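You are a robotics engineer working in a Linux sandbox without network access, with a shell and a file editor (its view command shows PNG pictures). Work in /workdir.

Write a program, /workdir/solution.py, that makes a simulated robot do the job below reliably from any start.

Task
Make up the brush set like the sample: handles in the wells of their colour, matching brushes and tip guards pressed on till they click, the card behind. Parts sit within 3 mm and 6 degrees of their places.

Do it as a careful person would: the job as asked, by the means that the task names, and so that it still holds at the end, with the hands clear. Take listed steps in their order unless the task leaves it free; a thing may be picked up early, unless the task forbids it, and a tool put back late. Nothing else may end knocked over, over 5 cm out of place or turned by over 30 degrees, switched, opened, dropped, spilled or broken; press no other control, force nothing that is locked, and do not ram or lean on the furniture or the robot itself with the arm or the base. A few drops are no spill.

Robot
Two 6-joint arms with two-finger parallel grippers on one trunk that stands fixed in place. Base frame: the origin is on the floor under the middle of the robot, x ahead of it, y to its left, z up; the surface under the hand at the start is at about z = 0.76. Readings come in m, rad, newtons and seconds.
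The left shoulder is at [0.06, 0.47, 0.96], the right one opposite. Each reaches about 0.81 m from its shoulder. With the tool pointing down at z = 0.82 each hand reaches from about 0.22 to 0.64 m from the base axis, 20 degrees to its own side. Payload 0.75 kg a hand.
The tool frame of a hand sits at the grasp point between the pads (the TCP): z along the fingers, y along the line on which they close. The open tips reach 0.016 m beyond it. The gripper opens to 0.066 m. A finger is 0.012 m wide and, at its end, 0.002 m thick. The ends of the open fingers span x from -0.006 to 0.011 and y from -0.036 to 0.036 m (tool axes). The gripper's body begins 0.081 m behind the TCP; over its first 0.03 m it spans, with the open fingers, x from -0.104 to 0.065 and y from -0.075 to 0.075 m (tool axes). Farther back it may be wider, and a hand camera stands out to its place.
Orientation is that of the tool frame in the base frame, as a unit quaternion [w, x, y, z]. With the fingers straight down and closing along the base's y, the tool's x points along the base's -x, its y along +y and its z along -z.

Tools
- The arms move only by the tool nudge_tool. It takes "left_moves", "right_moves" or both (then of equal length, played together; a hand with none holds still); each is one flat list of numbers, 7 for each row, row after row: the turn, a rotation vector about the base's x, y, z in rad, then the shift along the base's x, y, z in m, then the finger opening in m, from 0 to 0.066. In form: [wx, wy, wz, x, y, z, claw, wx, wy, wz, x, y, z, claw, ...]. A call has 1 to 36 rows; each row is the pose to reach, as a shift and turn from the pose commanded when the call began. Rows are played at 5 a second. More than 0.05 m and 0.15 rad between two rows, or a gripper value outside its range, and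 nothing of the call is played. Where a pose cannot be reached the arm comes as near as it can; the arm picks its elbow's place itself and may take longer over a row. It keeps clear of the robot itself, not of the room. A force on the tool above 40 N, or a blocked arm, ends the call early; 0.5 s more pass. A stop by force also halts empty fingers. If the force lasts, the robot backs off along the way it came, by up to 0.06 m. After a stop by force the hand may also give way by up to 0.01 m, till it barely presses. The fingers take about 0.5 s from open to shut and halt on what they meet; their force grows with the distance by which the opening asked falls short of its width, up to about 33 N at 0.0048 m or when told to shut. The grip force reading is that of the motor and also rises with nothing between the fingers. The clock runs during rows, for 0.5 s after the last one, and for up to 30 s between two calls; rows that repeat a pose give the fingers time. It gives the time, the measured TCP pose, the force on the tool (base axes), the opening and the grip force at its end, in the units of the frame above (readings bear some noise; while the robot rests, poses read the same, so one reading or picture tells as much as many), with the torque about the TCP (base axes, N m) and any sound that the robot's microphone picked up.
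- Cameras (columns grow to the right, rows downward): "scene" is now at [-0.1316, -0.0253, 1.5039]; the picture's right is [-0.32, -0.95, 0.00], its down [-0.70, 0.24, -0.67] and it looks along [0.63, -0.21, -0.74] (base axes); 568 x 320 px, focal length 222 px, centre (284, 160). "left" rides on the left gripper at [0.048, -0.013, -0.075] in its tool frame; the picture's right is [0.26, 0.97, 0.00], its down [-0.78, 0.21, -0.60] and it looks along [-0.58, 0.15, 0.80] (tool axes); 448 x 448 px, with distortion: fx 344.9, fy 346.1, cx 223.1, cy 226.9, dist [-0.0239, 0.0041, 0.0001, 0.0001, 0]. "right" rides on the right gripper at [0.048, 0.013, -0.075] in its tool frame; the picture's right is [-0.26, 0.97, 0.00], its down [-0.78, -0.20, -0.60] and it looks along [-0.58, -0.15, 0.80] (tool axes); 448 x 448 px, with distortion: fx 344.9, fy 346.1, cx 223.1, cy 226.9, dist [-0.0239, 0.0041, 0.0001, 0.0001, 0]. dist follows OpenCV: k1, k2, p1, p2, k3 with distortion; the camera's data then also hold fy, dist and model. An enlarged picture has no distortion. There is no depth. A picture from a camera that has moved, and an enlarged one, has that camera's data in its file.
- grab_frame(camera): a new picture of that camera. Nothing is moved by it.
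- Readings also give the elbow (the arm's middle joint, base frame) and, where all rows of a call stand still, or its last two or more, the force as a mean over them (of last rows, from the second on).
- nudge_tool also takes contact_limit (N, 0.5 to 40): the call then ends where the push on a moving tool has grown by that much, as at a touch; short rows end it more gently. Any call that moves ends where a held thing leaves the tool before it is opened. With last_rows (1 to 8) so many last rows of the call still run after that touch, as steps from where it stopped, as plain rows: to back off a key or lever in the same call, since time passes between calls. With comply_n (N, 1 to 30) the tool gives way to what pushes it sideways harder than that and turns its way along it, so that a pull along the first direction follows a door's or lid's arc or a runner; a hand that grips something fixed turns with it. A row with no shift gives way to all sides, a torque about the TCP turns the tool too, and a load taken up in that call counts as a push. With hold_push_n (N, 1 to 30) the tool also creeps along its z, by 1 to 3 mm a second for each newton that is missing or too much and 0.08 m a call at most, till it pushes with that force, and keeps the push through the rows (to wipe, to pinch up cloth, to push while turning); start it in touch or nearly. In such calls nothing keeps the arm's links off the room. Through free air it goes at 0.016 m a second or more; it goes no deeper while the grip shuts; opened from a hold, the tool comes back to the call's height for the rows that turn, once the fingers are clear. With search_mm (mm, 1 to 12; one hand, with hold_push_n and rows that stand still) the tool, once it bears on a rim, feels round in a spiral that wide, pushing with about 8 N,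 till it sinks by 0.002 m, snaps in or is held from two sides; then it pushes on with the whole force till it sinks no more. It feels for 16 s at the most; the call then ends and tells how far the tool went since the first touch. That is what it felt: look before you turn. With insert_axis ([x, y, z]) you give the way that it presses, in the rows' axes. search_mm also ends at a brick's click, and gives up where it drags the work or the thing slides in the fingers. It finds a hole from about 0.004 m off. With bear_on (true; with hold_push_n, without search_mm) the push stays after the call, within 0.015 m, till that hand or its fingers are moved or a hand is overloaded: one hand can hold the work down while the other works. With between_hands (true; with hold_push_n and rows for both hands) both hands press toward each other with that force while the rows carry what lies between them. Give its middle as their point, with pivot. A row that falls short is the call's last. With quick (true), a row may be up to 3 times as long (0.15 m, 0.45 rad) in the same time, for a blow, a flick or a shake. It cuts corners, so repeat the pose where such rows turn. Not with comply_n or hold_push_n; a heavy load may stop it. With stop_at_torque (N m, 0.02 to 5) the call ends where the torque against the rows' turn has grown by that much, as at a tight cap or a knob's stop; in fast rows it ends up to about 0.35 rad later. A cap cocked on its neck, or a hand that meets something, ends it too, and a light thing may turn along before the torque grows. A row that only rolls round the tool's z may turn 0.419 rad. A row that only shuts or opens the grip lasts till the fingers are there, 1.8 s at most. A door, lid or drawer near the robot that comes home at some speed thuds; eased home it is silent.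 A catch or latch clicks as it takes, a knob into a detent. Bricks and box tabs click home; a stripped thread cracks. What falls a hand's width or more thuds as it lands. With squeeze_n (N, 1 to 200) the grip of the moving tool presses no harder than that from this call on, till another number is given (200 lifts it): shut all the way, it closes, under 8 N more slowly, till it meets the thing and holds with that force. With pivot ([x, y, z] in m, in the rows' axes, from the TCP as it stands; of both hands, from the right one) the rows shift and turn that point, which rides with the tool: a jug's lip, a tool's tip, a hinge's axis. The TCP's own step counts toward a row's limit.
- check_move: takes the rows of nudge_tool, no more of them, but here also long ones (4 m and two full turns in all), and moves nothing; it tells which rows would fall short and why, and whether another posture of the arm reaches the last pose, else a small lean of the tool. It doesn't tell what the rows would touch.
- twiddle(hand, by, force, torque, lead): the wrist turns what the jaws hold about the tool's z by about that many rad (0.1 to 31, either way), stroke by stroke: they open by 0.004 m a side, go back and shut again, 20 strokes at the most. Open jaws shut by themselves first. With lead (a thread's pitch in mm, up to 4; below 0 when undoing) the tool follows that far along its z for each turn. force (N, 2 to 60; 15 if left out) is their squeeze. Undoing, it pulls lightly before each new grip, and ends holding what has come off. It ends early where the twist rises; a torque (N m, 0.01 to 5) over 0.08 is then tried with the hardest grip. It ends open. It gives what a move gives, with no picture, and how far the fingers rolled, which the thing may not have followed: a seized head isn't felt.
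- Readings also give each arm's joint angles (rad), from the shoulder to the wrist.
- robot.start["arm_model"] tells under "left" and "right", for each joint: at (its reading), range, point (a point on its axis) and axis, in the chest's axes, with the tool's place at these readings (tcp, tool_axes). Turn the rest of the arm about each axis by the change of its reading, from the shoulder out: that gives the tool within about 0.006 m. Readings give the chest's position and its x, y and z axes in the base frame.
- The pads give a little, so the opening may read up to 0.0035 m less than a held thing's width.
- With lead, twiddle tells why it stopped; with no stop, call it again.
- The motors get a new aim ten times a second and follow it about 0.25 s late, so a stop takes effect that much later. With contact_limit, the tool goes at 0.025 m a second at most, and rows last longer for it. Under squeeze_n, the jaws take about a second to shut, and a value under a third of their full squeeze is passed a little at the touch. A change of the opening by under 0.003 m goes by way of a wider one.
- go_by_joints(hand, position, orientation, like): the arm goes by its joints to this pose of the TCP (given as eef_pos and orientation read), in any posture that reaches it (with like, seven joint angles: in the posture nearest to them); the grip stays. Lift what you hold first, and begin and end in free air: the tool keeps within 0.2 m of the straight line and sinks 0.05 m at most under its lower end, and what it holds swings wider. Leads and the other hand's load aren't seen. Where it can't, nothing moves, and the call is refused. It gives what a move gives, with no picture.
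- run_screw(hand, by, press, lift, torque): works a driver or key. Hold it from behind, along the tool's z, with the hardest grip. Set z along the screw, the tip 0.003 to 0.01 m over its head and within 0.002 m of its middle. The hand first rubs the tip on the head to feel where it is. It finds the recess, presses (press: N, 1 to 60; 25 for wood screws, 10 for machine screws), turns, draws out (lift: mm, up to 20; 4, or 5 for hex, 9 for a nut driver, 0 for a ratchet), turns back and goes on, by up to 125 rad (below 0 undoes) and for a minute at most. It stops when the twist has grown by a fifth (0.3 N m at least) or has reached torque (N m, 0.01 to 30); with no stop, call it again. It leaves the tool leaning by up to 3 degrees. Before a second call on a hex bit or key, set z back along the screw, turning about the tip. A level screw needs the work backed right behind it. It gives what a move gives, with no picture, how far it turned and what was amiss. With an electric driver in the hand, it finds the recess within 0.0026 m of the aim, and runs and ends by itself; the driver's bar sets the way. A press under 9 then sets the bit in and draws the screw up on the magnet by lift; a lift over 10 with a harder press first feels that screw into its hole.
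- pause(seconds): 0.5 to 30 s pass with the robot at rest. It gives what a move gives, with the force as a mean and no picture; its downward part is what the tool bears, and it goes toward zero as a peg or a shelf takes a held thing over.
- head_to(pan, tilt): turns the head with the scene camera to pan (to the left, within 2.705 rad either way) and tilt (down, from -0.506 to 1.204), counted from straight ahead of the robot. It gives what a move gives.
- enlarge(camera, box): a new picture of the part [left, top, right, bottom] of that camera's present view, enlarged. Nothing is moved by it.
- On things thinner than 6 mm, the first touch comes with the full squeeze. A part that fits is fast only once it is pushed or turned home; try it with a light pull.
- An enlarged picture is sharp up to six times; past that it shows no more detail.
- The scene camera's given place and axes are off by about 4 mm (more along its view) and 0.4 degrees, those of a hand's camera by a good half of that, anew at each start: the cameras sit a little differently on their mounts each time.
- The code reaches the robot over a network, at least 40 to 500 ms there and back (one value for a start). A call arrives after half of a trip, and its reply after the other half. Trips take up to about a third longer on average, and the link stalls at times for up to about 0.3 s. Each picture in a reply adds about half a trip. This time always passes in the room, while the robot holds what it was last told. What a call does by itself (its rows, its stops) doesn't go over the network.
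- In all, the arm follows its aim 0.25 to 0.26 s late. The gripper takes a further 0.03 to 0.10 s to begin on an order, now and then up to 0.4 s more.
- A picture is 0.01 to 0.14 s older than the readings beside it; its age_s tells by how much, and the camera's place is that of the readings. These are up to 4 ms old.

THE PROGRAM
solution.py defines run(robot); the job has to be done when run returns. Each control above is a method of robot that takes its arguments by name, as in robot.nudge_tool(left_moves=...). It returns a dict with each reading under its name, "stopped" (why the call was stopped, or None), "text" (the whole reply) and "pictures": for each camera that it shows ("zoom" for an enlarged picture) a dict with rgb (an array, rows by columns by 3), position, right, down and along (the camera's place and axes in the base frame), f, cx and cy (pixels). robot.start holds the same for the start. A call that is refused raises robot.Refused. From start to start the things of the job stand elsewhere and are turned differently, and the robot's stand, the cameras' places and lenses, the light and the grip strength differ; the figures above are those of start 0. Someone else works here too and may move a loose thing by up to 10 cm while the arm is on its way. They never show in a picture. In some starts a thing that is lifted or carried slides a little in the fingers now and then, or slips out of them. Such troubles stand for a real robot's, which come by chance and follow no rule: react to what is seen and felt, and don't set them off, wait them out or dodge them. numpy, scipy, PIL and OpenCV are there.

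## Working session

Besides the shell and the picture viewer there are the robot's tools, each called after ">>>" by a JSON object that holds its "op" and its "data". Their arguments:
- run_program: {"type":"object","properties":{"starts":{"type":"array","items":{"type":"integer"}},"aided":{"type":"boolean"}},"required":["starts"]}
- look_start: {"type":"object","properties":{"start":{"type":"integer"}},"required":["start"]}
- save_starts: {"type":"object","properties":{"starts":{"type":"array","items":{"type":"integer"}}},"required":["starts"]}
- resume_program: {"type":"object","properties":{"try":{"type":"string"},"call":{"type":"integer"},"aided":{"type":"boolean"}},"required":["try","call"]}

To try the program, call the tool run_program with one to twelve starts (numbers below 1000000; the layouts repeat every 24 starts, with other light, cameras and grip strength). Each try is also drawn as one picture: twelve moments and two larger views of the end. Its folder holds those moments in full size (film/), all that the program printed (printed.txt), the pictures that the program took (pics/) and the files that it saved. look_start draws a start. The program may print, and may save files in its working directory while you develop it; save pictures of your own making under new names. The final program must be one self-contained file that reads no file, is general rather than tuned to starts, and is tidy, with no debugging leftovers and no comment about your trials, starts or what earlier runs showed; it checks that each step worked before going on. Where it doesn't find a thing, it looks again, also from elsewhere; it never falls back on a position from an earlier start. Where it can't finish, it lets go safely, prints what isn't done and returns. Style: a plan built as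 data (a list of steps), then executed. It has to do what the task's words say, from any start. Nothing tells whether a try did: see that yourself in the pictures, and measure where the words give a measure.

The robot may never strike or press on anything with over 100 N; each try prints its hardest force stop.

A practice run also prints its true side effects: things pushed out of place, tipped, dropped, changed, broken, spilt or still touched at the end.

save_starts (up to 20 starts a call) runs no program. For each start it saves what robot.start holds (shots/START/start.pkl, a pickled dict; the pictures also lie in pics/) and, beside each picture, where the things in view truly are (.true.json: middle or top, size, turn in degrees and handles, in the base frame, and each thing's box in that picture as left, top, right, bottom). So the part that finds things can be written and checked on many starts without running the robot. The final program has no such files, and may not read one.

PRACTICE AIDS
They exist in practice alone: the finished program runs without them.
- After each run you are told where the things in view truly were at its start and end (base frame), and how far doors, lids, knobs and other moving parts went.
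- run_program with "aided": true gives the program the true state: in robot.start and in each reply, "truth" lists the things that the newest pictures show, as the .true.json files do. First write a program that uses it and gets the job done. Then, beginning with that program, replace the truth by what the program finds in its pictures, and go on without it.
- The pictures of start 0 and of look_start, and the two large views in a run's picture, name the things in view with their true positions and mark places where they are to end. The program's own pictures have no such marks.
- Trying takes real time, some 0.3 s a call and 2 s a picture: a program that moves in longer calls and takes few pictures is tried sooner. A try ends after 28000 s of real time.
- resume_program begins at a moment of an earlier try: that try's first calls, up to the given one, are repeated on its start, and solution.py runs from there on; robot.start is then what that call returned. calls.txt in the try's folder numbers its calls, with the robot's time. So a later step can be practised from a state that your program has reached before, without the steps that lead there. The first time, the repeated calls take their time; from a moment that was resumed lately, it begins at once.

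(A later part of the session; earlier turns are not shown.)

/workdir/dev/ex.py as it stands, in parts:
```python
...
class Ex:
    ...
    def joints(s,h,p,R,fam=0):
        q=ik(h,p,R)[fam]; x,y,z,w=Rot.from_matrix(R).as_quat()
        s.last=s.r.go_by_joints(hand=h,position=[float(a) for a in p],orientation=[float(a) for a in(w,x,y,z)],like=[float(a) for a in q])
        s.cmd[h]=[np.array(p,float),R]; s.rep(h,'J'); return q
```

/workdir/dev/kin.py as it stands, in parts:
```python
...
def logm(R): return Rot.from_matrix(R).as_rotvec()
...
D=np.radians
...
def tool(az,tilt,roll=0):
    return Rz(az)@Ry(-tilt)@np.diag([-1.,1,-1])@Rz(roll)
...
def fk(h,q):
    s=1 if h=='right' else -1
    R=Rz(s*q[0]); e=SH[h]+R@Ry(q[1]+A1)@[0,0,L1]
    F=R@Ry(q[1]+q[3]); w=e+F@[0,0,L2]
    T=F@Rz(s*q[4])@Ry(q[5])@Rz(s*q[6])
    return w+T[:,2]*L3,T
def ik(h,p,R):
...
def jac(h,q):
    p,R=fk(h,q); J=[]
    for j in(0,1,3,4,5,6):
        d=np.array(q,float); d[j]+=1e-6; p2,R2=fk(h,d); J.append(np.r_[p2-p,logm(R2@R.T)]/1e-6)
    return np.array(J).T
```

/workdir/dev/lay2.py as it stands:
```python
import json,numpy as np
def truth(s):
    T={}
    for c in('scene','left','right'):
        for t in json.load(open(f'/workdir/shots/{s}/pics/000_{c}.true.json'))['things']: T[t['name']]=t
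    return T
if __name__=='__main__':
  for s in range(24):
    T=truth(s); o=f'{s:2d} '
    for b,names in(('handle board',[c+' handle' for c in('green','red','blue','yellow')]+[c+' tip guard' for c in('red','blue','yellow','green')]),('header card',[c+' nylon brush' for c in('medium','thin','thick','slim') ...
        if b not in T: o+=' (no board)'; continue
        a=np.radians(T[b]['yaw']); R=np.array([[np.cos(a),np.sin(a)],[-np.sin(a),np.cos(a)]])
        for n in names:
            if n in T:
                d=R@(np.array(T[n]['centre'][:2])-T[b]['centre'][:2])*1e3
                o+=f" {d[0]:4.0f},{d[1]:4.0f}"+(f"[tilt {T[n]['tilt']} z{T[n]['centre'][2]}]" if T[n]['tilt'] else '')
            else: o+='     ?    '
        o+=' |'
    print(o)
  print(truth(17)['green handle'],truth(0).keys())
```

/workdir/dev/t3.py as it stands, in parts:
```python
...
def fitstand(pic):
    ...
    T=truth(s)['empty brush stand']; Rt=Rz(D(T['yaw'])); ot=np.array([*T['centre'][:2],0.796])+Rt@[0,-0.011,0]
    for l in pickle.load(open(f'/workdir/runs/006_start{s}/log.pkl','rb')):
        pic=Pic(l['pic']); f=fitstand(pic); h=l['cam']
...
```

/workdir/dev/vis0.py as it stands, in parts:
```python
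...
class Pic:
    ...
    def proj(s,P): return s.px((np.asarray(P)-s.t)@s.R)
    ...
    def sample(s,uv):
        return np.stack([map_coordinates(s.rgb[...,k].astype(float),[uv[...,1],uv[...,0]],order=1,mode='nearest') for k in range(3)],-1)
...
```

```bash
cd /workdir && cat > solution.py <<'E'
import sys,os; sys.path.insert(0,'/workdir/dev')
from ex import *
def run(robot):
    out=sys.stdout; sys.stdout=open('ex.txt','w')
    k=[i for i in range(24) if pickle.load(open(f'/workdir/shots/{i}/start.pkl','rb'))['head pan, tilt']==robot.start['head pan, tilt']][0]
    e=Ex(robot); h='right'; rec=[]
    e.joints('left',[0.33,0.3,1.05],tool(D(-30),0))
    P=np.array([0.41,-0.14,0.95]); R=tool(D(5),D(40))
    q=e.joints(h,P,R)
    def rows(qs,tag):
        p0,R0=e.cmd[h]; r=[]
        for x in qs:
            p,Rn=fk(h,x); r+=list(logm(Rn@R0.T))+list(p-p0)+[0.066]
        e.last=robot.nudge_tool(right_moves=[float(x) for x in r]); e.cmd[h]=list(fk(h,qs[-1]))
        rec.append((tag,qs[-1].copy(),{k:v for k,v in e.last.items() if k not in('truth','pictures')}))
    U=np.eye(7)*1e-3
    if k<5:
        j,st=[(0,1),(5,1.5),(6,2),(3,1),(1,2)][k]
        for d in list(range(25))+list(range(25,0,-1)): rows([q+U[j]*st*d]*2,'s')
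    elif k==5:
        for i in range(20):
            rows([ik(h,P+[0,0,0.01*a],R)[0] for a in(1,2,2)],'up'); rows([ik(h,P+[0,0,0.005*a],R)[0] for a in(3,2,1,0,0)],'down')
        for i in range(8): rows([q]*2,'zero')
    elif k in(6,7):
        j=0 if k==6 else 5
        for a in (4,6,8,10,12,16):
            for sg in(1,1,1,1,-1,-1,-1,-1): rows([q+U[j]*a*sg*(1 if j==0 else 1.5),q,q],f'p{a*sg}')
    elif k==8:
        rg=np.random.default_rng(0)
        for i in range(30):
            q1=q+rg.normal(size=7)*0.004*[1,1,0,1,1,1,1]
            rows([q1+np.array([12,-28,0,22,18,20,12])*1e-3*a for a in(1,-0.85,0.7,-0.6,0.5,-0.4,0.3,0,0)],'d')
    pickle.dump(rec,open('rec.pkl','wb')); sys.stdout=out; print(os.getcwd())
E
```

```text
(no output)
```

>>> {"op": "run_program", "data": {"starts": [0,1,2,3,4,5,6,7,8], "aided": true}}

```text
start 0: the program ran to its end; ended at 53 s after 52 calls; force stops 0; side effects: none; picture: runs/007_start0/film.png
truly, at the start (base frame, m): empty brush stand middle [0.407, -0.146, 0.778], turned 155.0 degrees; red handle middle [0.454, 0.103, 0.809], turned -90.0 degrees; yellow handle middle [0.455, 0.211, 0.809], turned -90.0 degrees; green handle middle [0.454, 0.049, 0.809], turned -90.0 degrees; blue handle middle [0.455, 0.157, 0.809], turned -90.0 degrees; header card middle [0.501, -0.406, 0.826], turned -82.0 degrees; thin nylon brush middle [0.389, -0.394, 0.837], turned -82.0 degrees; red tip guard middle [0.365, 0.065, 0.777], turned 93.0 degrees; slim nylon brush middle [0.403, -0.501, 0.837], turned -82.0 degrees; yellow tip guard middle [0.379, 0.172, 0.777], turned -46.0 degrees; medium nylon brush middle [0.381, -0.341, 0.837], turned -82.0 degrees; green tip guard middle [0.36, 0.212, 0.777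], turned -90.0 degrees; thick nylon brush middle [0.396, -0.448, 0.837], turned -82.0 degrees; blue tip guard middle [0.359, 0.104, 0.777], turned -90.0 degrees; brush board middle [0.442, -0.414, 0.772], turned -82.0 degrees; handle board middle [0.409, 0.13, 0.77], turned -90.0 degrees
truly, at the end (base frame, m): empty brush stand middle [0.407, -0.146, 0.778], turned 155.0 degrees; red handle middle [0.454, 0.103, 0.809], turned -90.0 degrees; yellow handle middle [0.455, 0.211, 0.809], turned -90.0 degrees; green handle middle [0.454, 0.049, 0.809], turned -90.0 degrees; blue handle middle [0.455, 0.157, 0.809], turned -90.0 degrees; thin nylon brush middle [0.389, -0.394, 0.837], turned -82.0 degrees; red tip guard middle [0.365, 0.065, 0.777], turned 93.0 degrees; slim nylon brush middle [0.403, -0.501, 0.837], turned -82.0 degrees; yellow tip guard middle [0.379, 0.172, 0.777], turned -46.0 degrees; medium nylon brush middle [0.381, -0.341, 0.837], turned -82.0 degrees; green tip guard middle [0.36, 0.212, 0.777], turned -90.0 degrees; thick nylon brush middle [0.396, -0.448, 0.837], turned -82.0 degrees; blue tip guard middle [0.359, 0.104, 0.777], turned -90.0 degrees; bench drawer middle [0.408, -0.07, 0.669], slid to 0.0 (shut 0.0, open 0.25); handle board middle [0.409, 0.13, 0.77], turned -90.0 degrees; half-bald tube brush middle [0.61, 0.015, 0.768], turned -90.0 degrees
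truly, parts that move: bench drawer slides from 0 (shut) to 250 (open) mm: 0 at the start, 0 to 0 on the way, 0 at the end
/workdir/runs/007_start0

start 1: the program ran to its end; ended at 63 s after 52 calls; force stops 0; side effects: none; picture: runs/007_start1/film.png
truly, at the start (base frame, m): empty brush stand middle [0.444, -0.119, 0.778], turned -42.0 degrees; red handle middle [0.469, 0.091, 0.809], turned -89.0 degrees; yellow handle middle [0.467, 0.199, 0.809], turned -89.0 degrees; green handle middle [0.47, 0.037, 0.809], turned -89.0 degrees; blue handle middle [0.468, 0.145, 0.809], turned -89.0 degrees; header card middle [0.461, -0.378, 0.826], turned -91.0 degrees; thin nylon brush middle [0.351, -0.349, 0.837], turned -91.0 degrees; red tip guard middle [0.375, 0.035, 0.777], turned -89.0 degrees; slim nylon brush middle [0.349, -0.457, 0.837], turned -91.0 degrees; yellow tip guard middle [0.373, 0.143, 0.777], turned -89.0 degrees; medium nylon brush middle [0.353, -0.295, 0.837], turned -91.0 degrees; green tip guard middle [0.372, 0.197, 0.777], turned -89.0 degrees; thick nylon brush middle [0.35, -0.403, 0.837], turned -91.0 degrees; blue tip guard middle [0.374, 0.089, 0.777], turned -89.0 degrees; handle board middle [0.424, 0.117, 0.77], turned -89.0 degrees; bench drawer middle [0.408, -0.07, 0.669], slid to 0.0 (shut 0.0, open 0.25)
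truly, at the end (base frame, m): empty brush stand middle [0.444, -0.119, 0.778], turned -42.0 degrees; red handle middle [0.469, 0.091, 0.809], turned -89.0 degrees; yellow handle middle [0.467, 0.199, 0.809], turned -89.0 degrees; green handle middle [0.47, 0.037, 0.809], turned -89.0 degrees; blue handle middle [0.468, 0.145, 0.809], turned -89.0 degrees; header card middle [0.461, -0.378, 0.826], turned -91.0 degrees; thin nylon brush middle [0.351, -0.349, 0.837], turned -91.0 degrees; red tip guard middle [0.375, 0.035, 0.777], turned -89.0 degrees; slim nylon brush middle [0.349, -0.457, 0.837], turned -91.0 degrees; yellow tip guard middle [0.373, 0.143, 0.777], turned -89.0 degrees; medium nylon brush middle [0.353, -0.295, 0.837], turned -91.0 degrees; green tip guard middle [0.372, 0.197, 0.777], turned -89.0 degrees; thick nylon brush middle [0.35, -0.403, 0.837], turned -91.0 degrees; blue tip guard middle [0.374, 0.089, 0.777], turned -89.0 degrees; bench drawer middle [0.408, -0.07, 0.669], slid to 0.0 (shut 0.0, open 0.25); brush board middle [0.401, -0.377, 0.772], turned -91.0 degrees
truly, parts that move: bench drawer slides from 0 (shut) to 250 (open) mm: 0 at the start, 0 to 0 on the way, 0 at the end
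/workdir/runs/007_start1

start 2: the program ran to its end; ended at 60 s after 52 calls; force stops 0; side effects: none; picture: runs/007_start2/film.png
truly, at the start (base frame, m): empty brush stand middle [0.426, -0.113, 0.778], turned -173.0 degrees; red handle middle [0.459, 0.081, 0.809], turned -89.0 degrees; yellow handle middle [0.457, 0.189, 0.809], turned -89.0 degrees; green handle middle [0.459, 0.027, 0.809], turned -89.0 degrees; blue handle middle [0.458, 0.135, 0.809], turned -89.0 degrees; header card middle [0.505, -0.402, 0.826], turned -86.0 degrees; thin nylon brush middle [0.394, -0.382, 0.837], turned -86.0 degrees; red tip guard middle [0.363, 0.014, 0.777], turned -129.0 degrees; slim nylon brush middle [0.401, -0.49, 0.837], turned -86.0 degrees; yellow tip guard middle [0.363, 0.134, 0.777], turned -89.0 degrees; medium nylon brush middle [0.391, -0.328, 0.837], turned -86.0 degrees; green tip guard middle [0.362, 0.188, 0.777], turned -89.0 degrees; thick nylon brush middle [0.397, -0.436, 0.837], turned -86.0 degrees; blue tip guard middle [0.364, 0.08, 0.777], turned -89.0 degrees; handle board middle [0.413, 0.107, 0.77], turned -89.0 degrees; half-bald tube brush middle [0.61, 0.015, 0.768], turned -90.0 degrees
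truly, at the end (base frame, m): empty brush stand middle [0.426, -0.113, 0.778], turned -173.0 degrees; red handle middle [0.459, 0.081, 0.809], turned -89.0 degrees; yellow handle middle [0.457, 0.189, 0.809], turned -89.0 degrees; green handle middle [0.459, 0.027, 0.809], turned -89.0 degrees; blue handle middle [0.458, 0.135, 0.809], turned -89.0 degrees; header card middle [0.505, -0.402, 0.826], turned -86.0 degrees; thin nylon brush middle [0.394, -0.382, 0.837], turned -86.0 degrees; red tip guard middle [0.363, 0.014, 0.777], turned -129.0 degrees; slim nylon brush middle [0.401, -0.49, 0.837], turned -86.0 degrees; yellow tip guard middle [0.363, 0.134, 0.777], turned -89.0 degrees; medium nylon brush middle [0.391, -0.328, 0.837], turned -86.0 degrees; green tip guard middle [0.362, 0.188, 0.777], turned -89.0 degrees; thick nylon brush middle [0.397, -0.436, 0.837], turned -86.0 degrees; blue tip guard middle [0.364, 0.08, 0.777], turned -89.0 degrees; bench drawer middle [0.408, -0.07, 0.669], slid to 0.0 (shut 0.0, open 0.25); dotted arm cloth middle [0.61, -0.292, 0.766], its own corners [[0.547, -0.159, 0.763], [0.575, -0.431, 0.763], [0.58, -0.432, 0.769], [0.553, -0.161, 0.769]], 53% lying open
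truly, parts that move: bench drawer slides from 0 (shut) to 250 (open) mm: 0 at the start, 0 to 0 on the way, 0 at the end
/workdir/runs/007_start2

start 3: the program ran to its end; ended at 56 s after 52 calls; force stops 0; side effects: none; picture: runs/007_start3/film.png
truly, at the start (base frame, m): empty brush stand middle [0.418, -0.089, 0.778], turned -172.0 degrees; red handle middle [0.478, 0.121, 0.809], turned -86.0 degrees; yellow handle middle [0.47, 0.229, 0.809], turned -86.0 degrees; green handle middle [0.482, 0.067, 0.809], turned -86.0 degrees; blue handle middle [0.474, 0.175, 0.809], turned -86.0 degrees; header card middle [0.497, -0.35, 0.826], turned -85.0 degrees; thin nylon brush middle [0.385, -0.333, 0.837], turned -85.0 degrees; red tip guard middle [0.393, 0.073, 0.777], turned -53.0 degrees; slim nylon brush middle [0.395, -0.44, 0.837], turned -85.0 degrees; yellow tip guard middle [0.379, 0.168, 0.777], turned -86.0 degrees; medium nylon brush middle [0.381, -0.279, 0.837], turned -85.0 degrees; green tip guard middle [0.375, 0.238, 0.777], turned -48.0 degrees; thick nylon brush middle [0.39, -0.387, 0.837], turned -85.0 degrees; blue tip guard middle [0.374, 0.104, 0.777], turned 12.0 degrees; handle board middle [0.431, 0.145, 0.77], turned -86.0 degrees; brush board middle [0.438, -0.355, 0.772], turned -85.0 degrees
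truly, at the end (base frame, m): empty brush stand middle [0.418, -0.089, 0.778], turned -172.0 degrees; red handle middle [0.478, 0.121, 0.809], turned -86.0 degrees; yellow handle middle [0.47, 0.229, 0.809], turned -86.0 degrees; green handle middle [0.482, 0.067, 0.809], turned -86.0 degrees; blue handle middle [0.474, 0.175, 0.809], turned -86.0 degrees; header card middle [0.497, -0.35, 0.826], turned -85.0 degrees; thin nylon brush middle [0.385, -0.333, 0.837], turned -85.0 degrees; red tip guard middle [0.393, 0.073, 0.777], turned -53.0 degrees; slim nylon brush middle [0.395, -0.44, 0.837], turned -85.0 degrees; yellow tip guard middle [0.379, 0.168, 0.777], turned -86.0 degrees; medium nylon brush middle [0.381, -0.279, 0.837], turned -85.0 degrees; green tip guard middle [0.375, 0.238, 0.777], turned -48.0 degrees; thick nylon brush middle [0.39, -0.387, 0.837], turned -85.0 degrees; blue tip guard middle [0.374, 0.104, 0.777], turned 12.0 degrees; brush board middle [0.438, -0.355, 0.772], turned -85.0 degrees; bench drawer middle [0.408, -0.07, 0.669], slid to 0.0 (shut 0.0, open 0.25)
truly, parts that move: bench drawer slides from 0 (shut) to 250 (open) mm: 0 at the start, 0 to 0 on the way, 0 at the end
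/workdir/runs/007_start3

start 4: the program ran to its end; ended at 55 s after 52 calls; force stops 0; side effects: none; picture: runs/007_start4/film.png
truly, at the start (base frame, m): empty brush stand middle [0.401, -0.151, 0.778], turned 53.0 degrees; red handle middle [0.505, 0.071, 0.809], turned -88.0 degrees; yellow handle middle [0.502, 0.179, 0.809], turned -88.0 degrees; green handle middle [0.507, 0.017, 0.809], turned -88.0 degrees; blue handle middle [0.503, 0.125, 0.809], turned -88.0 degrees; header card middle [0.47, -0.394, 0.826], turned -92.0 degrees; thin nylon brush middle [0.36, -0.363, 0.837], turned -92.0 degrees; red tip guard middle [0.412, 0.014, 0.777], turned -88.0 degrees; slim nylon brush middle [0.357, -0.471, 0.837], turned -92.0 degrees; yellow tip guard middle [0.4, 0.102, 0.777], turned 95.0 degrees; medium nylon brush middle [0.362, -0.309, 0.837], turned -92.0 degrees; green tip guard middle [0.407, 0.176, 0.777], turned -88.0 degrees; thick nylon brush middle [0.359, -0.417, 0.837], turned -92.0 degrees; blue tip guard middle [0.41, 0.068, 0.777], turned -88.0 degrees; handle board middle [0.459, 0.096, 0.77], turned -88.0 degrees; brush board middle [0.41, -0.392, 0.772], turned -92.0 degrees
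truly, at the end (base frame, m): empty brush stand middle [0.401, -0.151, 0.778], turned 53.0 degrees; red handle middle [0.505, 0.071, 0.809], turned -88.0 degrees; yellow handle middle [0.502, 0.179, 0.809], turned -88.0 degrees; green handle middle [0.507, 0.017, 0.809], turned -88.0 degrees; blue handle middle [0.503, 0.125, 0.809], turned -88.0 degrees; header card middle [0.47, -0.394, 0.826], turned -92.0 degrees; thin nylon brush middle [0.36, -0.363, 0.837], turned -92.0 degrees; red tip guard middle [0.412, 0.014, 0.777], turned -88.0 degrees; slim nylon brush middle [0.357, -0.471, 0.837], turned -92.0 degrees; yellow tip guard middle [0.4, 0.102, 0.777], turned 95.0 degrees; medium nylon brush middle [0.362, -0.309, 0.837], turned -92.0 degrees; green tip guard middle [0.407, 0.176, 0.777], turned -88.0 degrees; thick nylon brush middle [0.359, -0.417, 0.837], turned -92.0 degrees; blue tip guard middle [0.41, 0.068, 0.777], turned -88.0 degrees; bench drawer middle [0.408, -0.07, 0.669], slid to 0.0 (shut 0.0, open 0.25); brush board middle [0.41, -0.392, 0.772], turned -92.0 degrees
truly, parts that move: bench drawer slides from 0 (shut) to 250 (open) mm: 0 at the start, 0 to 0 on the way, 0 at the end
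/workdir/runs/007_start4

start 5: the program ran to its end; ended at 68 s after 50 calls; force stops 0; side effects: none; picture: runs/007_start5/film.png
truly, at the start (base frame, m): empty brush stand middle [0.421, -0.129, 0.778], turned -170.0 degrees; red handle middle [0.467, 0.075, 0.809], turned -82.0 degrees; yellow handle middle [0.452, 0.182, 0.809], turned -82.0 degrees; green handle middle [0.474, 0.022, 0.809], turned -82.0 degrees; blue handle middle [0.459, 0.129, 0.809], turned -82.0 degrees; header card middle [0.511, -0.381, 0.826], turned -89.0 degrees; thin nylon brush middle [0.401, -0.355, 0.837], turned -89.0 degrees; red tip guard middle [0.38, 0.009, 0.777], turned -82.0 degrees; slim nylon brush middle [0.402, -0.463, 0.837], turned -89.0 degrees; yellow tip guard middle [0.365, 0.116, 0.777], turned -82.0 degrees; medium nylon brush middle [0.401, -0.301, 0.837], turned -89.0 degrees; green tip guard middle [0.376, 0.175, 0.777], turned 27.0 degrees; thick nylon brush middle [0.402, -0.409, 0.837], turned -89.0 degrees; blue tip guard middle [0.373, 0.062, 0.777], turned -82.0 degrees; handle board middle [0.418, 0.096, 0.77], turned -82.0 degrees; brush board middle [0.452, -0.382, 0.772], turned -89.0 degrees
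truly, at the end (base frame, m): empty brush stand middle [0.421, -0.129, 0.778], turned -170.0 degrees; red handle middle [0.467, 0.075, 0.809], turned -82.0 degrees; yellow handle middle [0.452, 0.182, 0.809], turned -82.0 degrees; green handle middle [0.474, 0.022, 0.809], turned -82.0 degrees; blue handle middle [0.459, 0.129, 0.809], turned -82.0 degrees; header card middle [0.511, -0.381, 0.826], turned -89.0 degrees; thin nylon brush middle [0.401, -0.355, 0.837], turned -89.0 degrees; red tip guard middle [0.38, 0.009, 0.777], turned -82.0 degrees; slim nylon brush middle [0.402, -0.463, 0.837], turned -89.0 degrees; yellow tip guard middle [0.365, 0.116, 0.777], turned -82.0 degrees; medium nylon brush middle [0.401, -0.301, 0.837], turned -89.0 degrees; green tip guard middle [0.376, 0.175, 0.777], turned 27.0 degrees; thick nylon brush middle [0.402, -0.409, 0.837], turned -89.0 degrees; blue tip guard middle [0.373, 0.062, 0.777], turned -82.0 degrees; bench drawer middle [0.408, -0.07, 0.669], slid to 0.0 (shut 0.0, open 0.25); brush board middle [0.452, -0.382, 0.772], turned -89.0 degrees
truly, parts that move: bench drawer slides from 0 (shut) to 250 (open) mm: 0 at the start, 0 to 0 on the way, 0 at the end
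/workdir/runs/007_start5

start 6: the program ran to its end; ended at 77 s after 50 calls; force stops 0; side effects: none; picture: runs/007_start6/film.png
truly, at the start (base frame, m): empty brush stand middle [0.377, -0.113, 0.778], turned 142.0 degrees; red handle middle [0.4, 0.135, 0.809], turned -94.0 degrees; yellow handle middle [0.406, 0.243, 0.809], turned -94.0 degrees; green handle middle [0.396, 0.081, 0.809], turned -94.0 degrees; blue handle middle [0.403, 0.189, 0.809], turned -94.0 degrees; header card middle [0.424, -0.35, 0.826], turned -90.0 degrees; thin nylon brush middle [0.314, -0.323, 0.837], turned -90.0 degrees; red tip guard middle [0.301, 0.088, 0.777], turned -94.0 degrees; slim nylon brush middle [0.314, -0.431, 0.837], turned -90.0 degrees; medium nylon brush middle [0.314, -0.269, 0.837], turned -90.0 degrees; thick nylon brush middle [0.314, -0.377, 0.837], turned -90.0 degrees; blue tip guard middle [0.305, 0.141, 0.777], turned -94.0 degrees; handle board middle [0.356, 0.165, 0.77], turned -94.0 degrees; half-bald tube brush middle [0.56, 0.065, 0.768], turned -90.0 degrees; bench drawer middle [0.358, -0.02, 0.669], slid to 0.0 (shut 0.0, open 0.25); brush board middle [0.364, -0.35, 0.772], turned -90.0 degrees
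truly, at the end (base frame, m): empty brush stand middle [0.377, -0.113, 0.778], turned 142.0 degrees; red handle middle [0.4, 0.135, 0.809], turned -94.0 degrees; yellow handle middle [0.406, 0.243, 0.809], turned -94.0 degrees; green handle middle [0.396, 0.081, 0.809], turned -94.0 degrees; blue handle middle [0.403, 0.189, 0.809], turned -94.0 degrees; header card middle [0.424, -0.35, 0.826], turned -90.0 degrees; thin nylon brush middle [0.314, -0.323, 0.837], turned -90.0 degrees; red tip guard middle [0.301, 0.088, 0.777], turned -94.0 degrees; slim nylon brush middle [0.314, -0.431, 0.837], turned -90.0 degrees; medium nylon brush middle [0.314, -0.269, 0.837], turned -90.0 degrees; thick nylon brush middle [0.314, -0.377, 0.837], turned -90.0 degrees; blue tip guard middle [0.305, 0.141, 0.777], turned -94.0 degrees; dotted arm cloth middle [0.56, -0.242, 0.766], its own corners [[0.497, -0.109, 0.763], [0.525, -0.381, 0.763], [0.53, -0.382, 0.769], [0.503, -0.111, 0.769]], 53% lying open; brush board middle [0.364, -0.35, 0.772], turned -90.0 degrees; hairpin wire middle [0.64, -0.221, 0.762], turned -83.0 degrees; bench drawer middle [0.358, -0.02, 0.669], slid to 0.0 (shut 0.0, open 0.25)
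truly, parts that move: bench drawer slides from 0 (shut) to 250 (open) mm: 0 at the start, 0 to 0 on the way, 0 at the end; blue rod lock knob turns from 0 (shut) to 120 (open) degrees: -0 at the start, -0 to -0 on the way, -0 at the end
/workdir/runs/007_start6

start 7: the program ran to its end; ended at 63 s after 50 calls; force stops 0; side effects: none; picture: runs/007_start7/film.png
truly, at the start (base frame, m): empty brush stand middle [0.434, -0.14, 0.778], turned 123.0 degrees; red handle middle [0.452, 0.087, 0.809], turned -90.0 degrees; yellow handle middle [0.452, 0.195, 0.809], turned -90.0 degrees; green handle middle [0.452, 0.033, 0.809], turned -90.0 degrees; blue handle middle [0.452, 0.141, 0.809], turned -90.0 degrees; header card middle [0.486, -0.44, 0.826], turned -96.0 degrees; thin nylon brush middle [0.379, -0.402, 0.837], turned -96.0 degrees; red tip guard middle [0.357, 0.033, 0.777], turned -90.0 degrees; slim nylon brush middle [0.368, -0.509, 0.837], turned -96.0 degrees; yellow tip guard middle [0.357, 0.141, 0.777], turned -90.0 degrees; medium nylon brush middle [0.384, -0.348, 0.837], turned -96.0 degrees; green tip guard middle [0.371, 0.203, 0.777], turned 126.0 degrees; thick nylon brush middle [0.374, -0.456, 0.837], turned -96.0 degrees; blue tip guard middle [0.357, 0.087, 0.777], turned -90.0 degrees; handle board middle [0.407, 0.114, 0.77], turned -90.0 degrees; brush board middle [0.426, -0.434, 0.772], turned -96.0 degrees
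truly, at the end (base frame, m): empty brush stand middle [0.434, -0.14, 0.778], turned 123.0 degrees; red handle middle [0.452, 0.087, 0.809], turned -90.0 degrees; yellow handle middle [0.452, 0.195, 0.809], turned -90.0 degrees; green handle middle [0.452, 0.033, 0.809], turned -90.0 degrees; blue handle middle [0.452, 0.141, 0.809], turned -90.0 degrees; header card middle [0.486, -0.44, 0.826], turned -96.0 degrees; thin nylon brush middle [0.379, -0.402, 0.837], turned -96.0 degrees; red tip guard middle [0.357, 0.033, 0.777], turned -90.0 degrees; slim nylon brush middle [0.368, -0.509, 0.837], turned -96.0 degrees; yellow tip guard middle [0.357, 0.141, 0.777], turned -90.0 degrees; medium nylon brush middle [0.384, -0.348, 0.837], turned -96.0 degrees; green tip guard middle [0.371, 0.203, 0.777], turned 126.0 degrees; thick nylon brush middle [0.374, -0.456, 0.837], turned -96.0 degrees; blue tip guard middle [0.357, 0.087, 0.777], turned -90.0 degrees; bench drawer middle [0.408, -0.07, 0.669], slid to 0.0 (shut 0.0, open 0.25); dotted arm cloth middle [0.61, -0.292, 0.766], its own corners [[0.547, -0.159, 0.763], [0.575, -0.431, 0.763], [0.58, -0.432, 0.769], [0.553, -0.161, 0.769]], 53% lying open
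truly, parts that move: bench drawer slides from 0 (shut) to 250 (open) mm: 0 at the start, 0 to 0 on the way, 0 at the end
/workdir/runs/007_start7

start 8: the program ran to its end; ended at 79 s after 32 calls; force stops 0; side effects: none; picture: runs/007_start8/film.png
truly, at the start (base frame, m): empty brush stand middle [0.418, -0.121, 0.778], turned 153.0 degrees; red handle middle [0.508, 0.104, 0.809], turned -96.0 degrees; yellow handle middle [0.519, 0.211, 0.809], turned -96.0 degrees; green handle middle [0.503, 0.05, 0.809], turned -96.0 degrees; blue handle middle [0.513, 0.157, 0.809], turned -96.0 degrees; header card middle [0.482, -0.463, 0.826], turned -102.0 degrees; thin nylon brush middle [0.38, -0.413, 0.837], turned -102.0 degrees; red tip guard middle [0.424, 0.057, 0.777], turned -19.0 degrees; slim nylon brush middle [0.358, -0.519, 0.837], turned -102.0 degrees; yellow tip guard middle [0.419, 0.166, 0.777], turned -96.0 degrees; medium nylon brush middle [0.391, -0.36, 0.837], turned -102.0 degrees; green tip guard middle [0.424, 0.22, 0.777], turned -96.0 degrees; thick nylon brush middle [0.369, -0.466, 0.837], turned -102.0 degrees; blue tip guard middle [0.414, 0.113, 0.777], turned -96.0 degrees; handle board middle [0.466, 0.135, 0.77], turned -96.0 degrees; brush board middle [0.423, -0.45, 0.772], turned -102.0 degrees
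truly, at the end (base frame, m): empty brush stand middle [0.418, -0.121, 0.778], turned 153.0 degrees; red handle middle [0.508, 0.104, 0.809], turned -96.0 degrees; yellow handle middle [0.519, 0.211, 0.809], turned -96.0 degrees; green handle middle [0.503, 0.05, 0.809], turned -96.0 degrees; blue handle middle [0.513, 0.157, 0.809], turned -96.0 degrees; header card middle [0.482, -0.463, 0.826], turned -102.0 degrees; thin nylon brush middle [0.38, -0.413, 0.837], turned -102.0 degrees; red tip guard middle [0.424, 0.057, 0.777], turned -19.0 degrees; slim nylon brush middle [0.358, -0.519, 0.837], turned -102.0 degrees; yellow tip guard middle [0.419, 0.166, 0.777], turned -96.0 degrees; medium nylon brush middle [0.391, -0.36, 0.837], turned -102.0 degrees; green tip guard middle [0.424, 0.22, 0.777], turned -96.0 degrees; thick nylon brush middle [0.369, -0.466, 0.837], turned -102.0 degrees; blue tip guard middle [0.414, 0.113, 0.777], turned -96.0 degrees; bench drawer middle [0.408, -0.07, 0.669], slid to 0.0 (shut 0.0, open 0.25); dotted arm cloth middle [0.61, -0.292, 0.766], its own corners [[0.547, -0.159, 0.763], [0.575, -0.431, 0.763], [0.58, -0.432, 0.769], [0.553, -0.161, 0.769]], 53% lying open
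truly, parts that move: bench drawer slides from 0 (shut) to 250 (open) mm: 0 at the start, 0 to 0 on the way, 0 at the end
/workdir/runs/007_start8
```

```bash
cd /workdir/dev && cat > t5.py <<'E'
from kin import *
import pickle
np.set_printoptions(linewidth=220,suppress=True,precision=1)
h='right'
for k in range(9):
    rec=pickle.load(open(f'/workdir/runs/007_start{k}/rec.pkl','rb'))
    qc=np.array([r[1] for r in rec]); q=np.array([r[2][h+'_joint angles'] for r in rec]); p=np.array([r[2][h+'_eef_pos'] for r in rec]); pc=np.array([fk(h,x)[0] for x in qc])
    if k<5:
        j=[0,5,6,3,1][k]
        print('joint',j,' '.join(f'{x:.0f}' for x in (q[:,j]-qc[0,j])*1e3))
        print('   others p-p',np.ptp(q,axis=0)*1e3)
        if k!=2:
            d=pc[24]-pc[0]; d/=np.linalg.norm(d); print('   mm',' '.join(f'{x:.1f}' for x in (p-p[0])@d*1e3))
    elif k==5:
        e=(p-pc)*1e3; print('down x',e[1:40:2,0],'\n y',e[1:40:2,1],'\n z',e[1:40:2,2],'\nzero',e[40:].T)
    elif k in(6,7):
        j=0 if k==6 else 5; d=jac(h,qc[0])[:3,[0,1,1,2,3,4][j]]; d/=np.linalg.norm(d)
        print('pulse',j,((p-p[0])@d*1e3).reshape(6,8))
    else:
        e=(p-pc)*1e3; print('dither',e.mean(0),e.std(0),((q-qc)*1e3).std(0))
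E
python3 t5.py
```

```text
joint 0 1 -0 -0 -0 1 1 1 1 3 7 7 7 7 8 8 10 10 10 10 12 14 14 15 17 17 19 19 19 19 19 19 19 17 17 17 17 17 15 14 14 12 12 12 12 10 7 7 7 7 7
   others p-p [19.  3.  0.  4.  7.  9.  9.]
   mm 0.0 -0.1 0.0 0.0 0.1 0.1 0.1 0.2 1.1 2.6 2.6 2.6 2.6 3.6 3.7 4.3 4.3 4.7 4.8 5.7 6.4 6.7 7.4 7.9 7.9 8.4 8.4 8.5 8.5 8.5 8.7 8.7 7.9 7.9 7.9 7.7 7.5 7.4 6.0 6.0 5.5 5.5 5.5 5.3 4.8 2.7 2.6 2.6 2.6 2.2
joint 5 7 7 7 7 6 6 6 6 6 6 6 16 16 16 16 16 23 23 23 25 25 25 25 28 41 41 41 41 42 35 34 34 34 34 27 25 25 25 25 20 20 16 16 14 14 14 14 2 2 2
   others p-p [ 3.  5.  0.  8.  7. 40. 17.]
   mm 0.0 0.0 -0.1 -0.0 -0.1 1.1 1.1 1.2 1.4 1.8 2.0 3.8 3.8 3.8 3.9 4.1 5.3 5.4 5.4 5.4 5.6 5.6 5.6 6.4 8.5 8.4 8.3 8.3 7.5 6.1 6.0 5.9 5.8 5.8 4.4 4.6 4.7 4.7 4.7 3.9 3.8 3.2 3.2 3.1 3.1 3.1 3.0 0.3 0.4 0.4
joint 6 -8 -5 -5 2 2 13 13 13 13 13 13 15 15 15 15 22 22 22 22 22 32 32 37 37 41 41 41 41 41 32 32 32 22 23 23 23 15 15 18 18 18 18 18 18 9 9 9 8 -3 -3
   others p-p [ 2. 11.  0.  6. 14. 10. 49.]
joint 3 -1 -1 -0 2 2 7 7 7 9 9 11 11 11 13 13 13 13 14 14 14 14 16 16 18 18 21 23 23 23 23 23 23 21 21 21 21 20 20 20 20 18 16 16 14 14 13 13 9 9 9
   others p-p [ 1.  5.  0. 24. 14.  9. 23.]
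   mm 0.0 0.3 0.4 1.1 1.4 2.7 3.4 3.6 4.0 4.3 4.8 4.8 5.2 5.6 5.6 5.9 6.2 6.3 6.6 8.2 8.5 8.5 8.7 9.3 9.5 10.9 11.3 11.5 11.5 11.8 11.7 11.6 11.5 11.4 11.4 11.0 10.7 10.6 10.3 10.1 9.8 9.5 9.3 9.1 8.9 7.8 7.5 6.5 6.3 6.2
joint 1 9 9 10 12 16 16 17 19 21 26 26 28 28 30 35 35 37 40 42 42 44 52 54 58 58 59 59 59 59 59 59 58 58 58 58 58 56 56 56 56 54 47 47 45 44 40 38 35 35 33
   others p-p [ 3. 50.  0.  7. 16. 11. 23.]
   mm 0.0 0.2 0.9 2.4 4.6 4.8 5.8 6.4 7.7 11.2 11.2 11.4 11.5 12.4 14.3 14.4 15.9 17.4 18.0 17.9 18.6 23.0 23.7 25.2 25.1 25.3 25.3 24.4 24.7 24.7 24.8 25.3 25.2 25.0 24.9 24.7 24.0 23.9 23.7 23.5 22.8 19.6 19.5 18.2 18.1 16.3 16.0 14.9 14.6 14.0
down x [-0.  -0.1 -0.  -0.  -0.1 -0.9 -0.7 -0.2 -0.5 -0.3 -0.4 -0.1 -0.3 -0.9 -0.8 -1.  -0.7 -0.5 -0.7 -0.5] 
 y [-1.6 -1.4 -1.2 -1.1 -1.5 -2.1 -1.6 -0.7 -1.3 -0.8 -1.2 -0.9 -1.  -1.  -1.2 -0.8 -1.  -0.6 -0.7 -0.5] 
 z [-2.2 -2.2 -2.  -2.5 -3.  -2.7 -3.1 -2.5 -1.8 -2.7 -2.4 -3.  -2.7 -2.3 -2.9 -2.6 -2.4 -2.8 -3.5 -2.9] 
zero [[-0.6 -0.7 -0.8 -0.8 -0.9 -0.9 -0.9 -1. ]
 [-0.6 -0.7 -0.8 -0.9 -1.  -1.  -1.1 -1.3]
 [-3.2 -3.5 -3.7 -4.  -4.1 -4.3 -4.5 -4.7]]
pulse 0 [[ 0.   0.6  0.7  0.8  0.4  0.3  0.4  0.3]
 [ 0.6  1.1  1.1  1.2  0.9 -0.4  0.6  0.3]
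 [ 2.4  2.4  3.4  2.8  0.1  0.2  0.2 -0.8]
 [ 2.1  1.8  1.6  1.4 -1.5 -0.3 -1.3 -1.4]
 [ 2.1  1.8  2.5  1.3 -0.  -2.4 -0.7  0.3]
 [ 1.9  3.3  2.9  3.5  0.3  0.2 -0.2  0.4]]
pulse 5 [[ 0.  -0.8 -0.9 -1.  -2.  -2.  -3.  -2.9]
 [-2.3 -1.8 -1.5 -2.2 -2.8 -2.9 -2.9 -2.9]
 [-2.3 -1.7 -1.3 -2.2 -2.5 -3.5 -2.7 -2.5]
 [-2.2 -1.7 -1.3 -1.1 -3.4 -3.5 -3.6 -3.5]
 [-1.3 -1.7 -1.5 -1.1 -3.6 -3.3 -3.8 -3.3]
 [-2.6 -2.7 -1.3 -2.4 -3.2 -4.1 -3.5 -2.5]]
dither [ -2.   -2.6 -10.1] [0.7 0.6 0.8] [1.5 2.1 0.  1.8 2.2 2.  3.6]
```

```bash
cd /workdir/runs; for k in 0 1 2 3 4 5 6 7 8; do stat -c '%y' 007_start$k/solution.py 007_start$k/rec.pkl 007_start$k/film.png | cut -c12-19 | tr '\n' ' '; echo; done; free -g | head -2
```

```text
19:49:53 19:51:02 00:00:00 
19:48:28 19:49:48 00:00:00 
19:48:32 19:49:50 00:00:00 
19:51:23 19:52:41 00:00:00 
19:49:54 19:51:08 00:00:00 
19:49:54 19:51:26 00:00:00 
19:48:27 19:50:06 00:00:00 
19:48:26 19:49:49 00:00:00 
19:49:57 19:51:40 00:00:00 
               total        used        free      shared  buff/cache   available
Mem:               3           0           3           0           0           3
```

```bash
cd /workdir
cd dev; cat > t6.py <<'E'
from vis0 import *
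src=open('t3.py').read().split('out=[]')[0]; exec(src)
from PIL import Image
def ortho(pic,o,R,z,ext=(-.115,.115,-.04,.06),res=0.00015):
    xs=np.arange(ext[0],ext[1],res); ys=np.arange(ext[3],ext[2],-res)
    X,Y=np.meshgrid(xs,ys); P=np.stack([X,Y,0*X+z],-1)@R.T+o
    im=pic.sample(pic.proj(P)).astype(np.uint8).copy()
    for x in np.arange(-.11,.111,.01):
        u=int((x-ext[0])/res); im[:12,u]=255; cv2.putText(im,f'{x*1e3:.0f}',(u-10,25),0,.4,(255,255,0))
    for y in np.arange(-.035,.06,.005):
        v=int((ext[3]-y)/res); im[v,:12]=255; im[v,::20]=255; cv2.putText(im,f'{y*1e3:.0f}',(14,v+4),0,.4,(255,255,0))
    return im
ims=[]
for s,i in((0,6),(1,6)):
    l=pickle.load(open(f'/workdir/runs/006_start{s}/log.pkl','rb'))[i]
    pic=Pic(l['pic']); o,R,n,e=fitstand(pic); print((pic.t-o)@R); ims.append(ortho(pic,o,R,0))
Image.fromarray(np.vstack(ims)).save('../v.png')
E
python3 t6.py
```

```text
[0.07204591 0.14026217 0.18854492]
[-0.02446603 -0.14008313  0.19007071]
```

View /workdir/v.png

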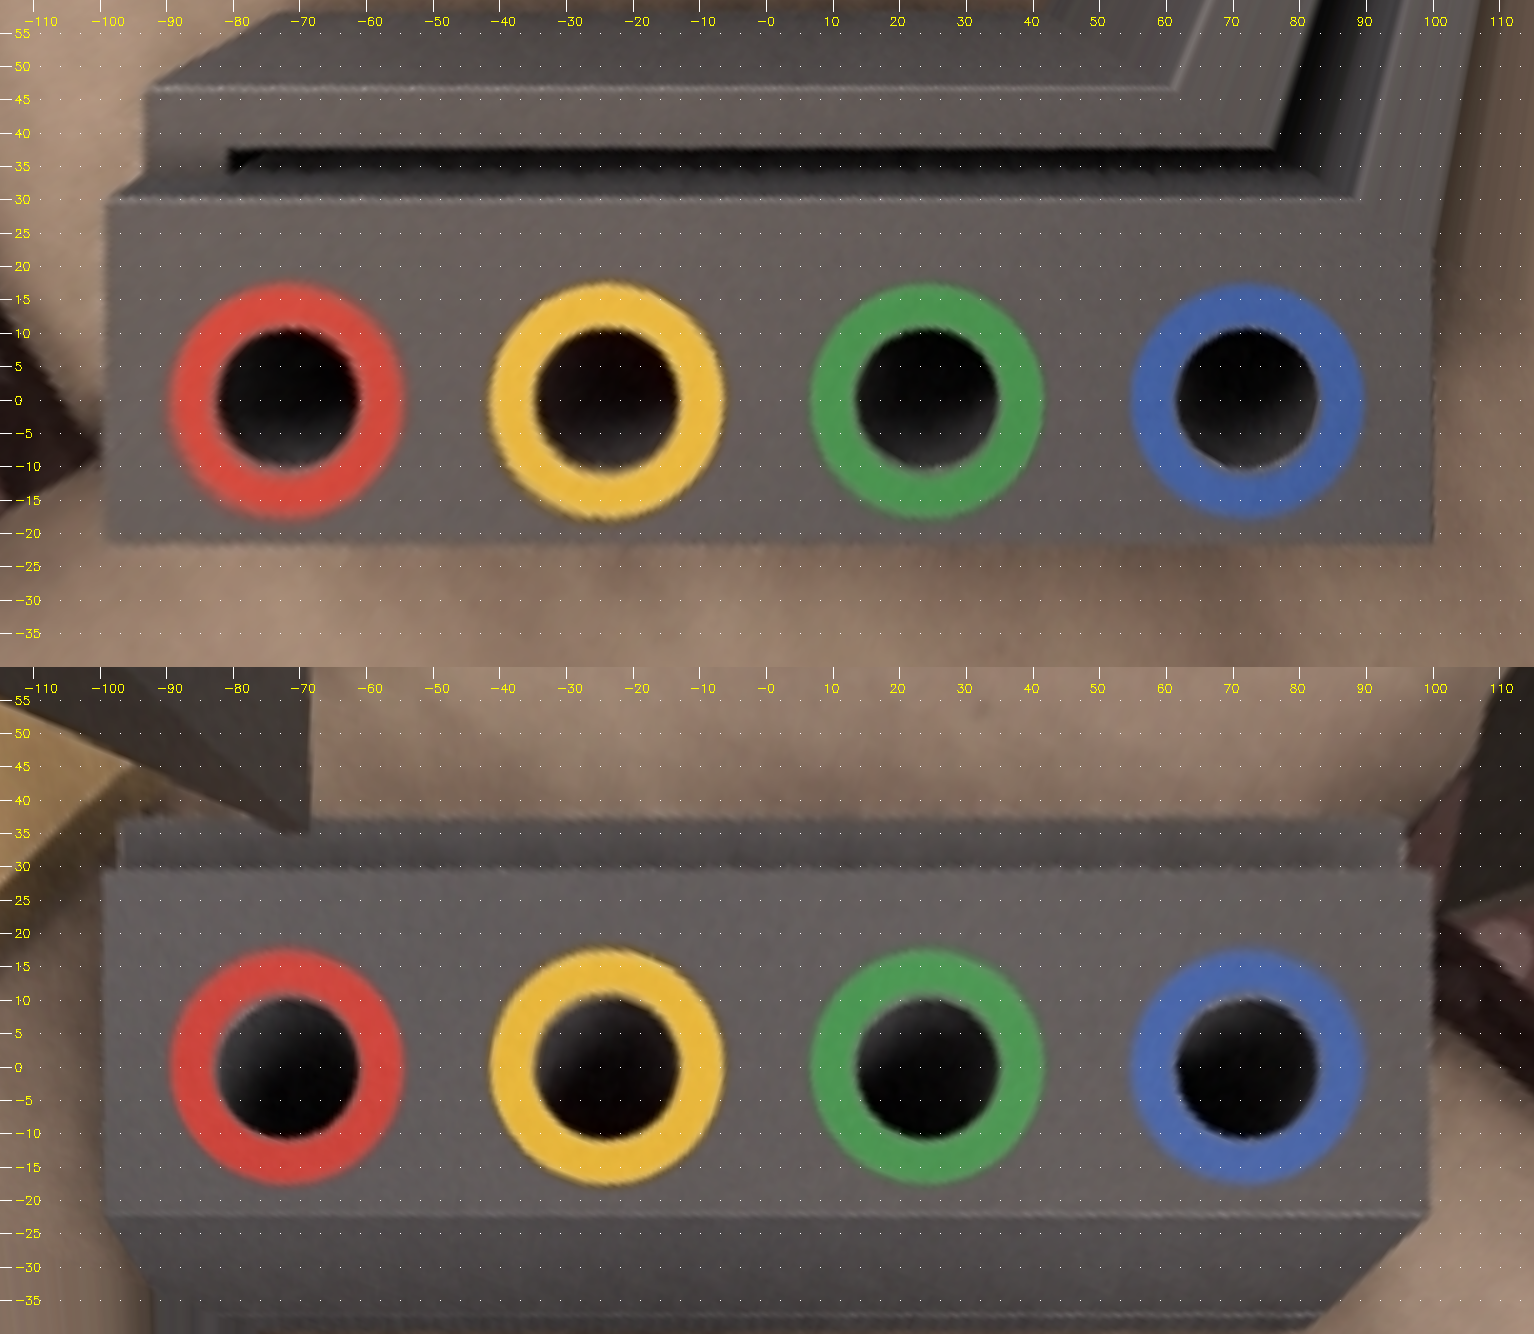

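```bash
cd /workdir
cd dev; cat > t7.py <<'E'
from vis0 import *
from lay2 import truth
import json
np.set_printoptions(linewidth=220,suppress=True,precision=2)
for cam in('scene','left','right'):
  for s in range(0,24,2):
    st=pickle.load(open(f'/workdir/shots/{s}/start.pkl','rb')); pic=Pic(st['pictures'][cam]); T=json.load(open(f'/workdir/shots/{s}/pics/000_{cam}.true.json'))['things']
    o=f'{cam} {s:2d}'
    hsv=cv2.cvtColor(pic.rgb,cv2.COLOR_RGB2HSV_FULL).astype(float)*[360/256,1/255,1]
    for n,h0 in((('handle board' if cam!='right' else 'brush board'),40),(('yellow handle' if cam=='scene' else 'yellow tip guard' if cam=='left' else 'slim nylon brush'),45),('red handle' if cam!='right' else 'thin nylon brush',0),('green handle' if cam!='right' else 'medium nylon brush',130),('blue handle' if cam!='right' else 'thick nylon brush',222)):
        b=[t['box'] for t in T if t['name']==n and 'box' in t]
        if not b: o+=' |'+' '*17; continue
        b=np.clip(b[0],0,None); x=hsv[b[1]:b[3],b[0]:b[2]].reshape(-1,3); dh=(x[:,0]-h0+180)%360-180; k=(abs(dh)<22)&(x[:,1]>.2)&(x[:,2]>30); x=np.c_[dh+h0,x[:,1:]][k]
        if len(x)<5: o+=' |'+' '*17; continue
        if 'board' not in n: x=x[x[:,1]>=np.percentile(x[:,1],80 if h0==45 else 40)]
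        m=np.median(x,0); o+=f' | {m[0]:4.0f} {m[1]:.2f} {m[2]:3.0f}   '
    print(o)
E
python3 t7.py
```

```text
scene  0 |   31 0.45 177    |   39 0.90 158    |    8 0.78 138    |  110 0.55  96    |  228 0.52 102   
scene  2 |   32 0.44 169    |   39 0.93 152    |    8 0.83 123    |  118 0.55  96    |  224 0.57 102   
scene  4 |   31 0.40 125    |   39 0.89 116    |   11 0.70  55    |  120 0.52  72    |  228 0.57  84   
scene  6 |   34 0.40 153    |   42 0.89 144    |    7 0.77 123    |  124 0.55 101    |  224 0.61 112   
scene  8 |   35 0.42 171    |   41 0.84 148    |                  |  115 0.52 108    |  225 0.49 103   
scene 10 |   34 0.38 141    |   41 0.92 122    |    8 0.77 108    |  124 0.56  86    |  226 0.62  85   
scene 12 |   28 0.48 147    |   37 0.94 132    |    8 0.84 104    |  112 0.58  72    |  229 0.52  73   
scene 14 |   34 0.40 160    |   41 0.89 138    |    8 0.78 114    |  120 0.53  91    |  225 0.60  99   
scene 16 |   30 0.42 192    |   39 0.87 175    |    7 0.77 158    |  115 0.53 104    |  225 0.55 126   
scene 18 |   31 0.39 153    |   39 0.90 139    |    6 0.76 130    |  127 0.56  92    |  225 0.62 115   
scene 20 |                  |   37 0.92 128    |   10 0.83  98    |  111 0.59  73    |  232 0.49  73   
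scene 22 |   32 0.44 178    |   38 0.90 144    |    8 0.83 121    |  114 0.54  99    |  226 0.53  94   
left  0 |   35 0.39 154    |   44 0.81 158    |    7 0.76 118    |  124 0.53  98    |  222 0.64 123   
left  2 |   34 0.44 184    |   41 0.83 216    |    7 0.78 152    |  118 0.52 120    |  222 0.60 146   
left  4 |   34 0.37 153    |   44 0.82 172    |    4 0.75 123    |  132 0.55 106    |  224 0.67 132   
left  6 |   34 0.40 161    |                  |    7 0.75 136    |  131 0.54 156    |  222 0.64 139   
left  8 |   34 0.42 161    |   42 0.83 188    |    7 0.78 125    |  122 0.54  99    |  222 0.61 121   
left 10 |   32 0.44 145    |   41 0.86 170    |    7 0.80 115    |  125 0.55 109    |  224 0.59 109   
left 12 |   30 0.45 190    |   39 0.84 220    |    7 0.79 139    |  118 0.51 113    |  224 0.57 135   
left 14 |   32 0.42 173    |   41 0.82 199    |    7 0.75 141    |  125 0.47 132    |  224 0.58 143   
left 16 |   35 0.38 159    |   44 0.82 189    |    6 0.75 131    |  129 0.53 123    |  222 0.66 132   
left 18 |   30 0.41 175    |   41 0.81 226    |    4 0.75 179    |  131 0.52 151    |  224 0.65 156   
left 20 |                  |   39 0.91 129    |    7 0.80 118    |  120 0.53  99    |  224 0.58 119   
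left 22 |   31 0.46 179    |   39 0.85 200    |    8 0.79 128    |  115 0.50 128    |  224 0.57 137   
right  0 |   32 0.44 175    |   34 0.48 203    |    6 0.71 161    |  117 0.44 133    |  225 0.50 110   
right  2 |                  |   35 0.62 213    |    8 0.71 172    |  115 0.47 114    |  225 0.48 148   
right  4 |   32 0.36 163    |   41 0.74 190    |    8 0.60 118    |                  |                 
right  6 |   34 0.41 199    |   34 0.40 220    |    6 0.71 187    |                  |  229 0.41 118   
right  8 |   35 0.42 158    |   39 0.87 115    |    7 0.71 138    |  115 0.44  94    |  222 0.51 128   
right 10 |   30 0.48 205    |   34 0.71 203    |   14 0.57 218    |                  |                 
right 12 |                  |   39 0.73 180    |    6 0.69 147    |                  |                 
right 14 |                  |   32 0.37 222    |    6 0.68 174    |                  |  224 0.52 142   
right 16 |   31 0.41 144    |   35 0.57 148    |                  |                  |                 
right 18 |   28 0.37 202    |                  |                  |                  |                 
right 20 |   32 0.40 167    |                  |    4 0.71 161    |                  |  226 0.47 145   
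right 22 |                  |                  |    6 0.69 168    |                  |  224 0.53 145   
```

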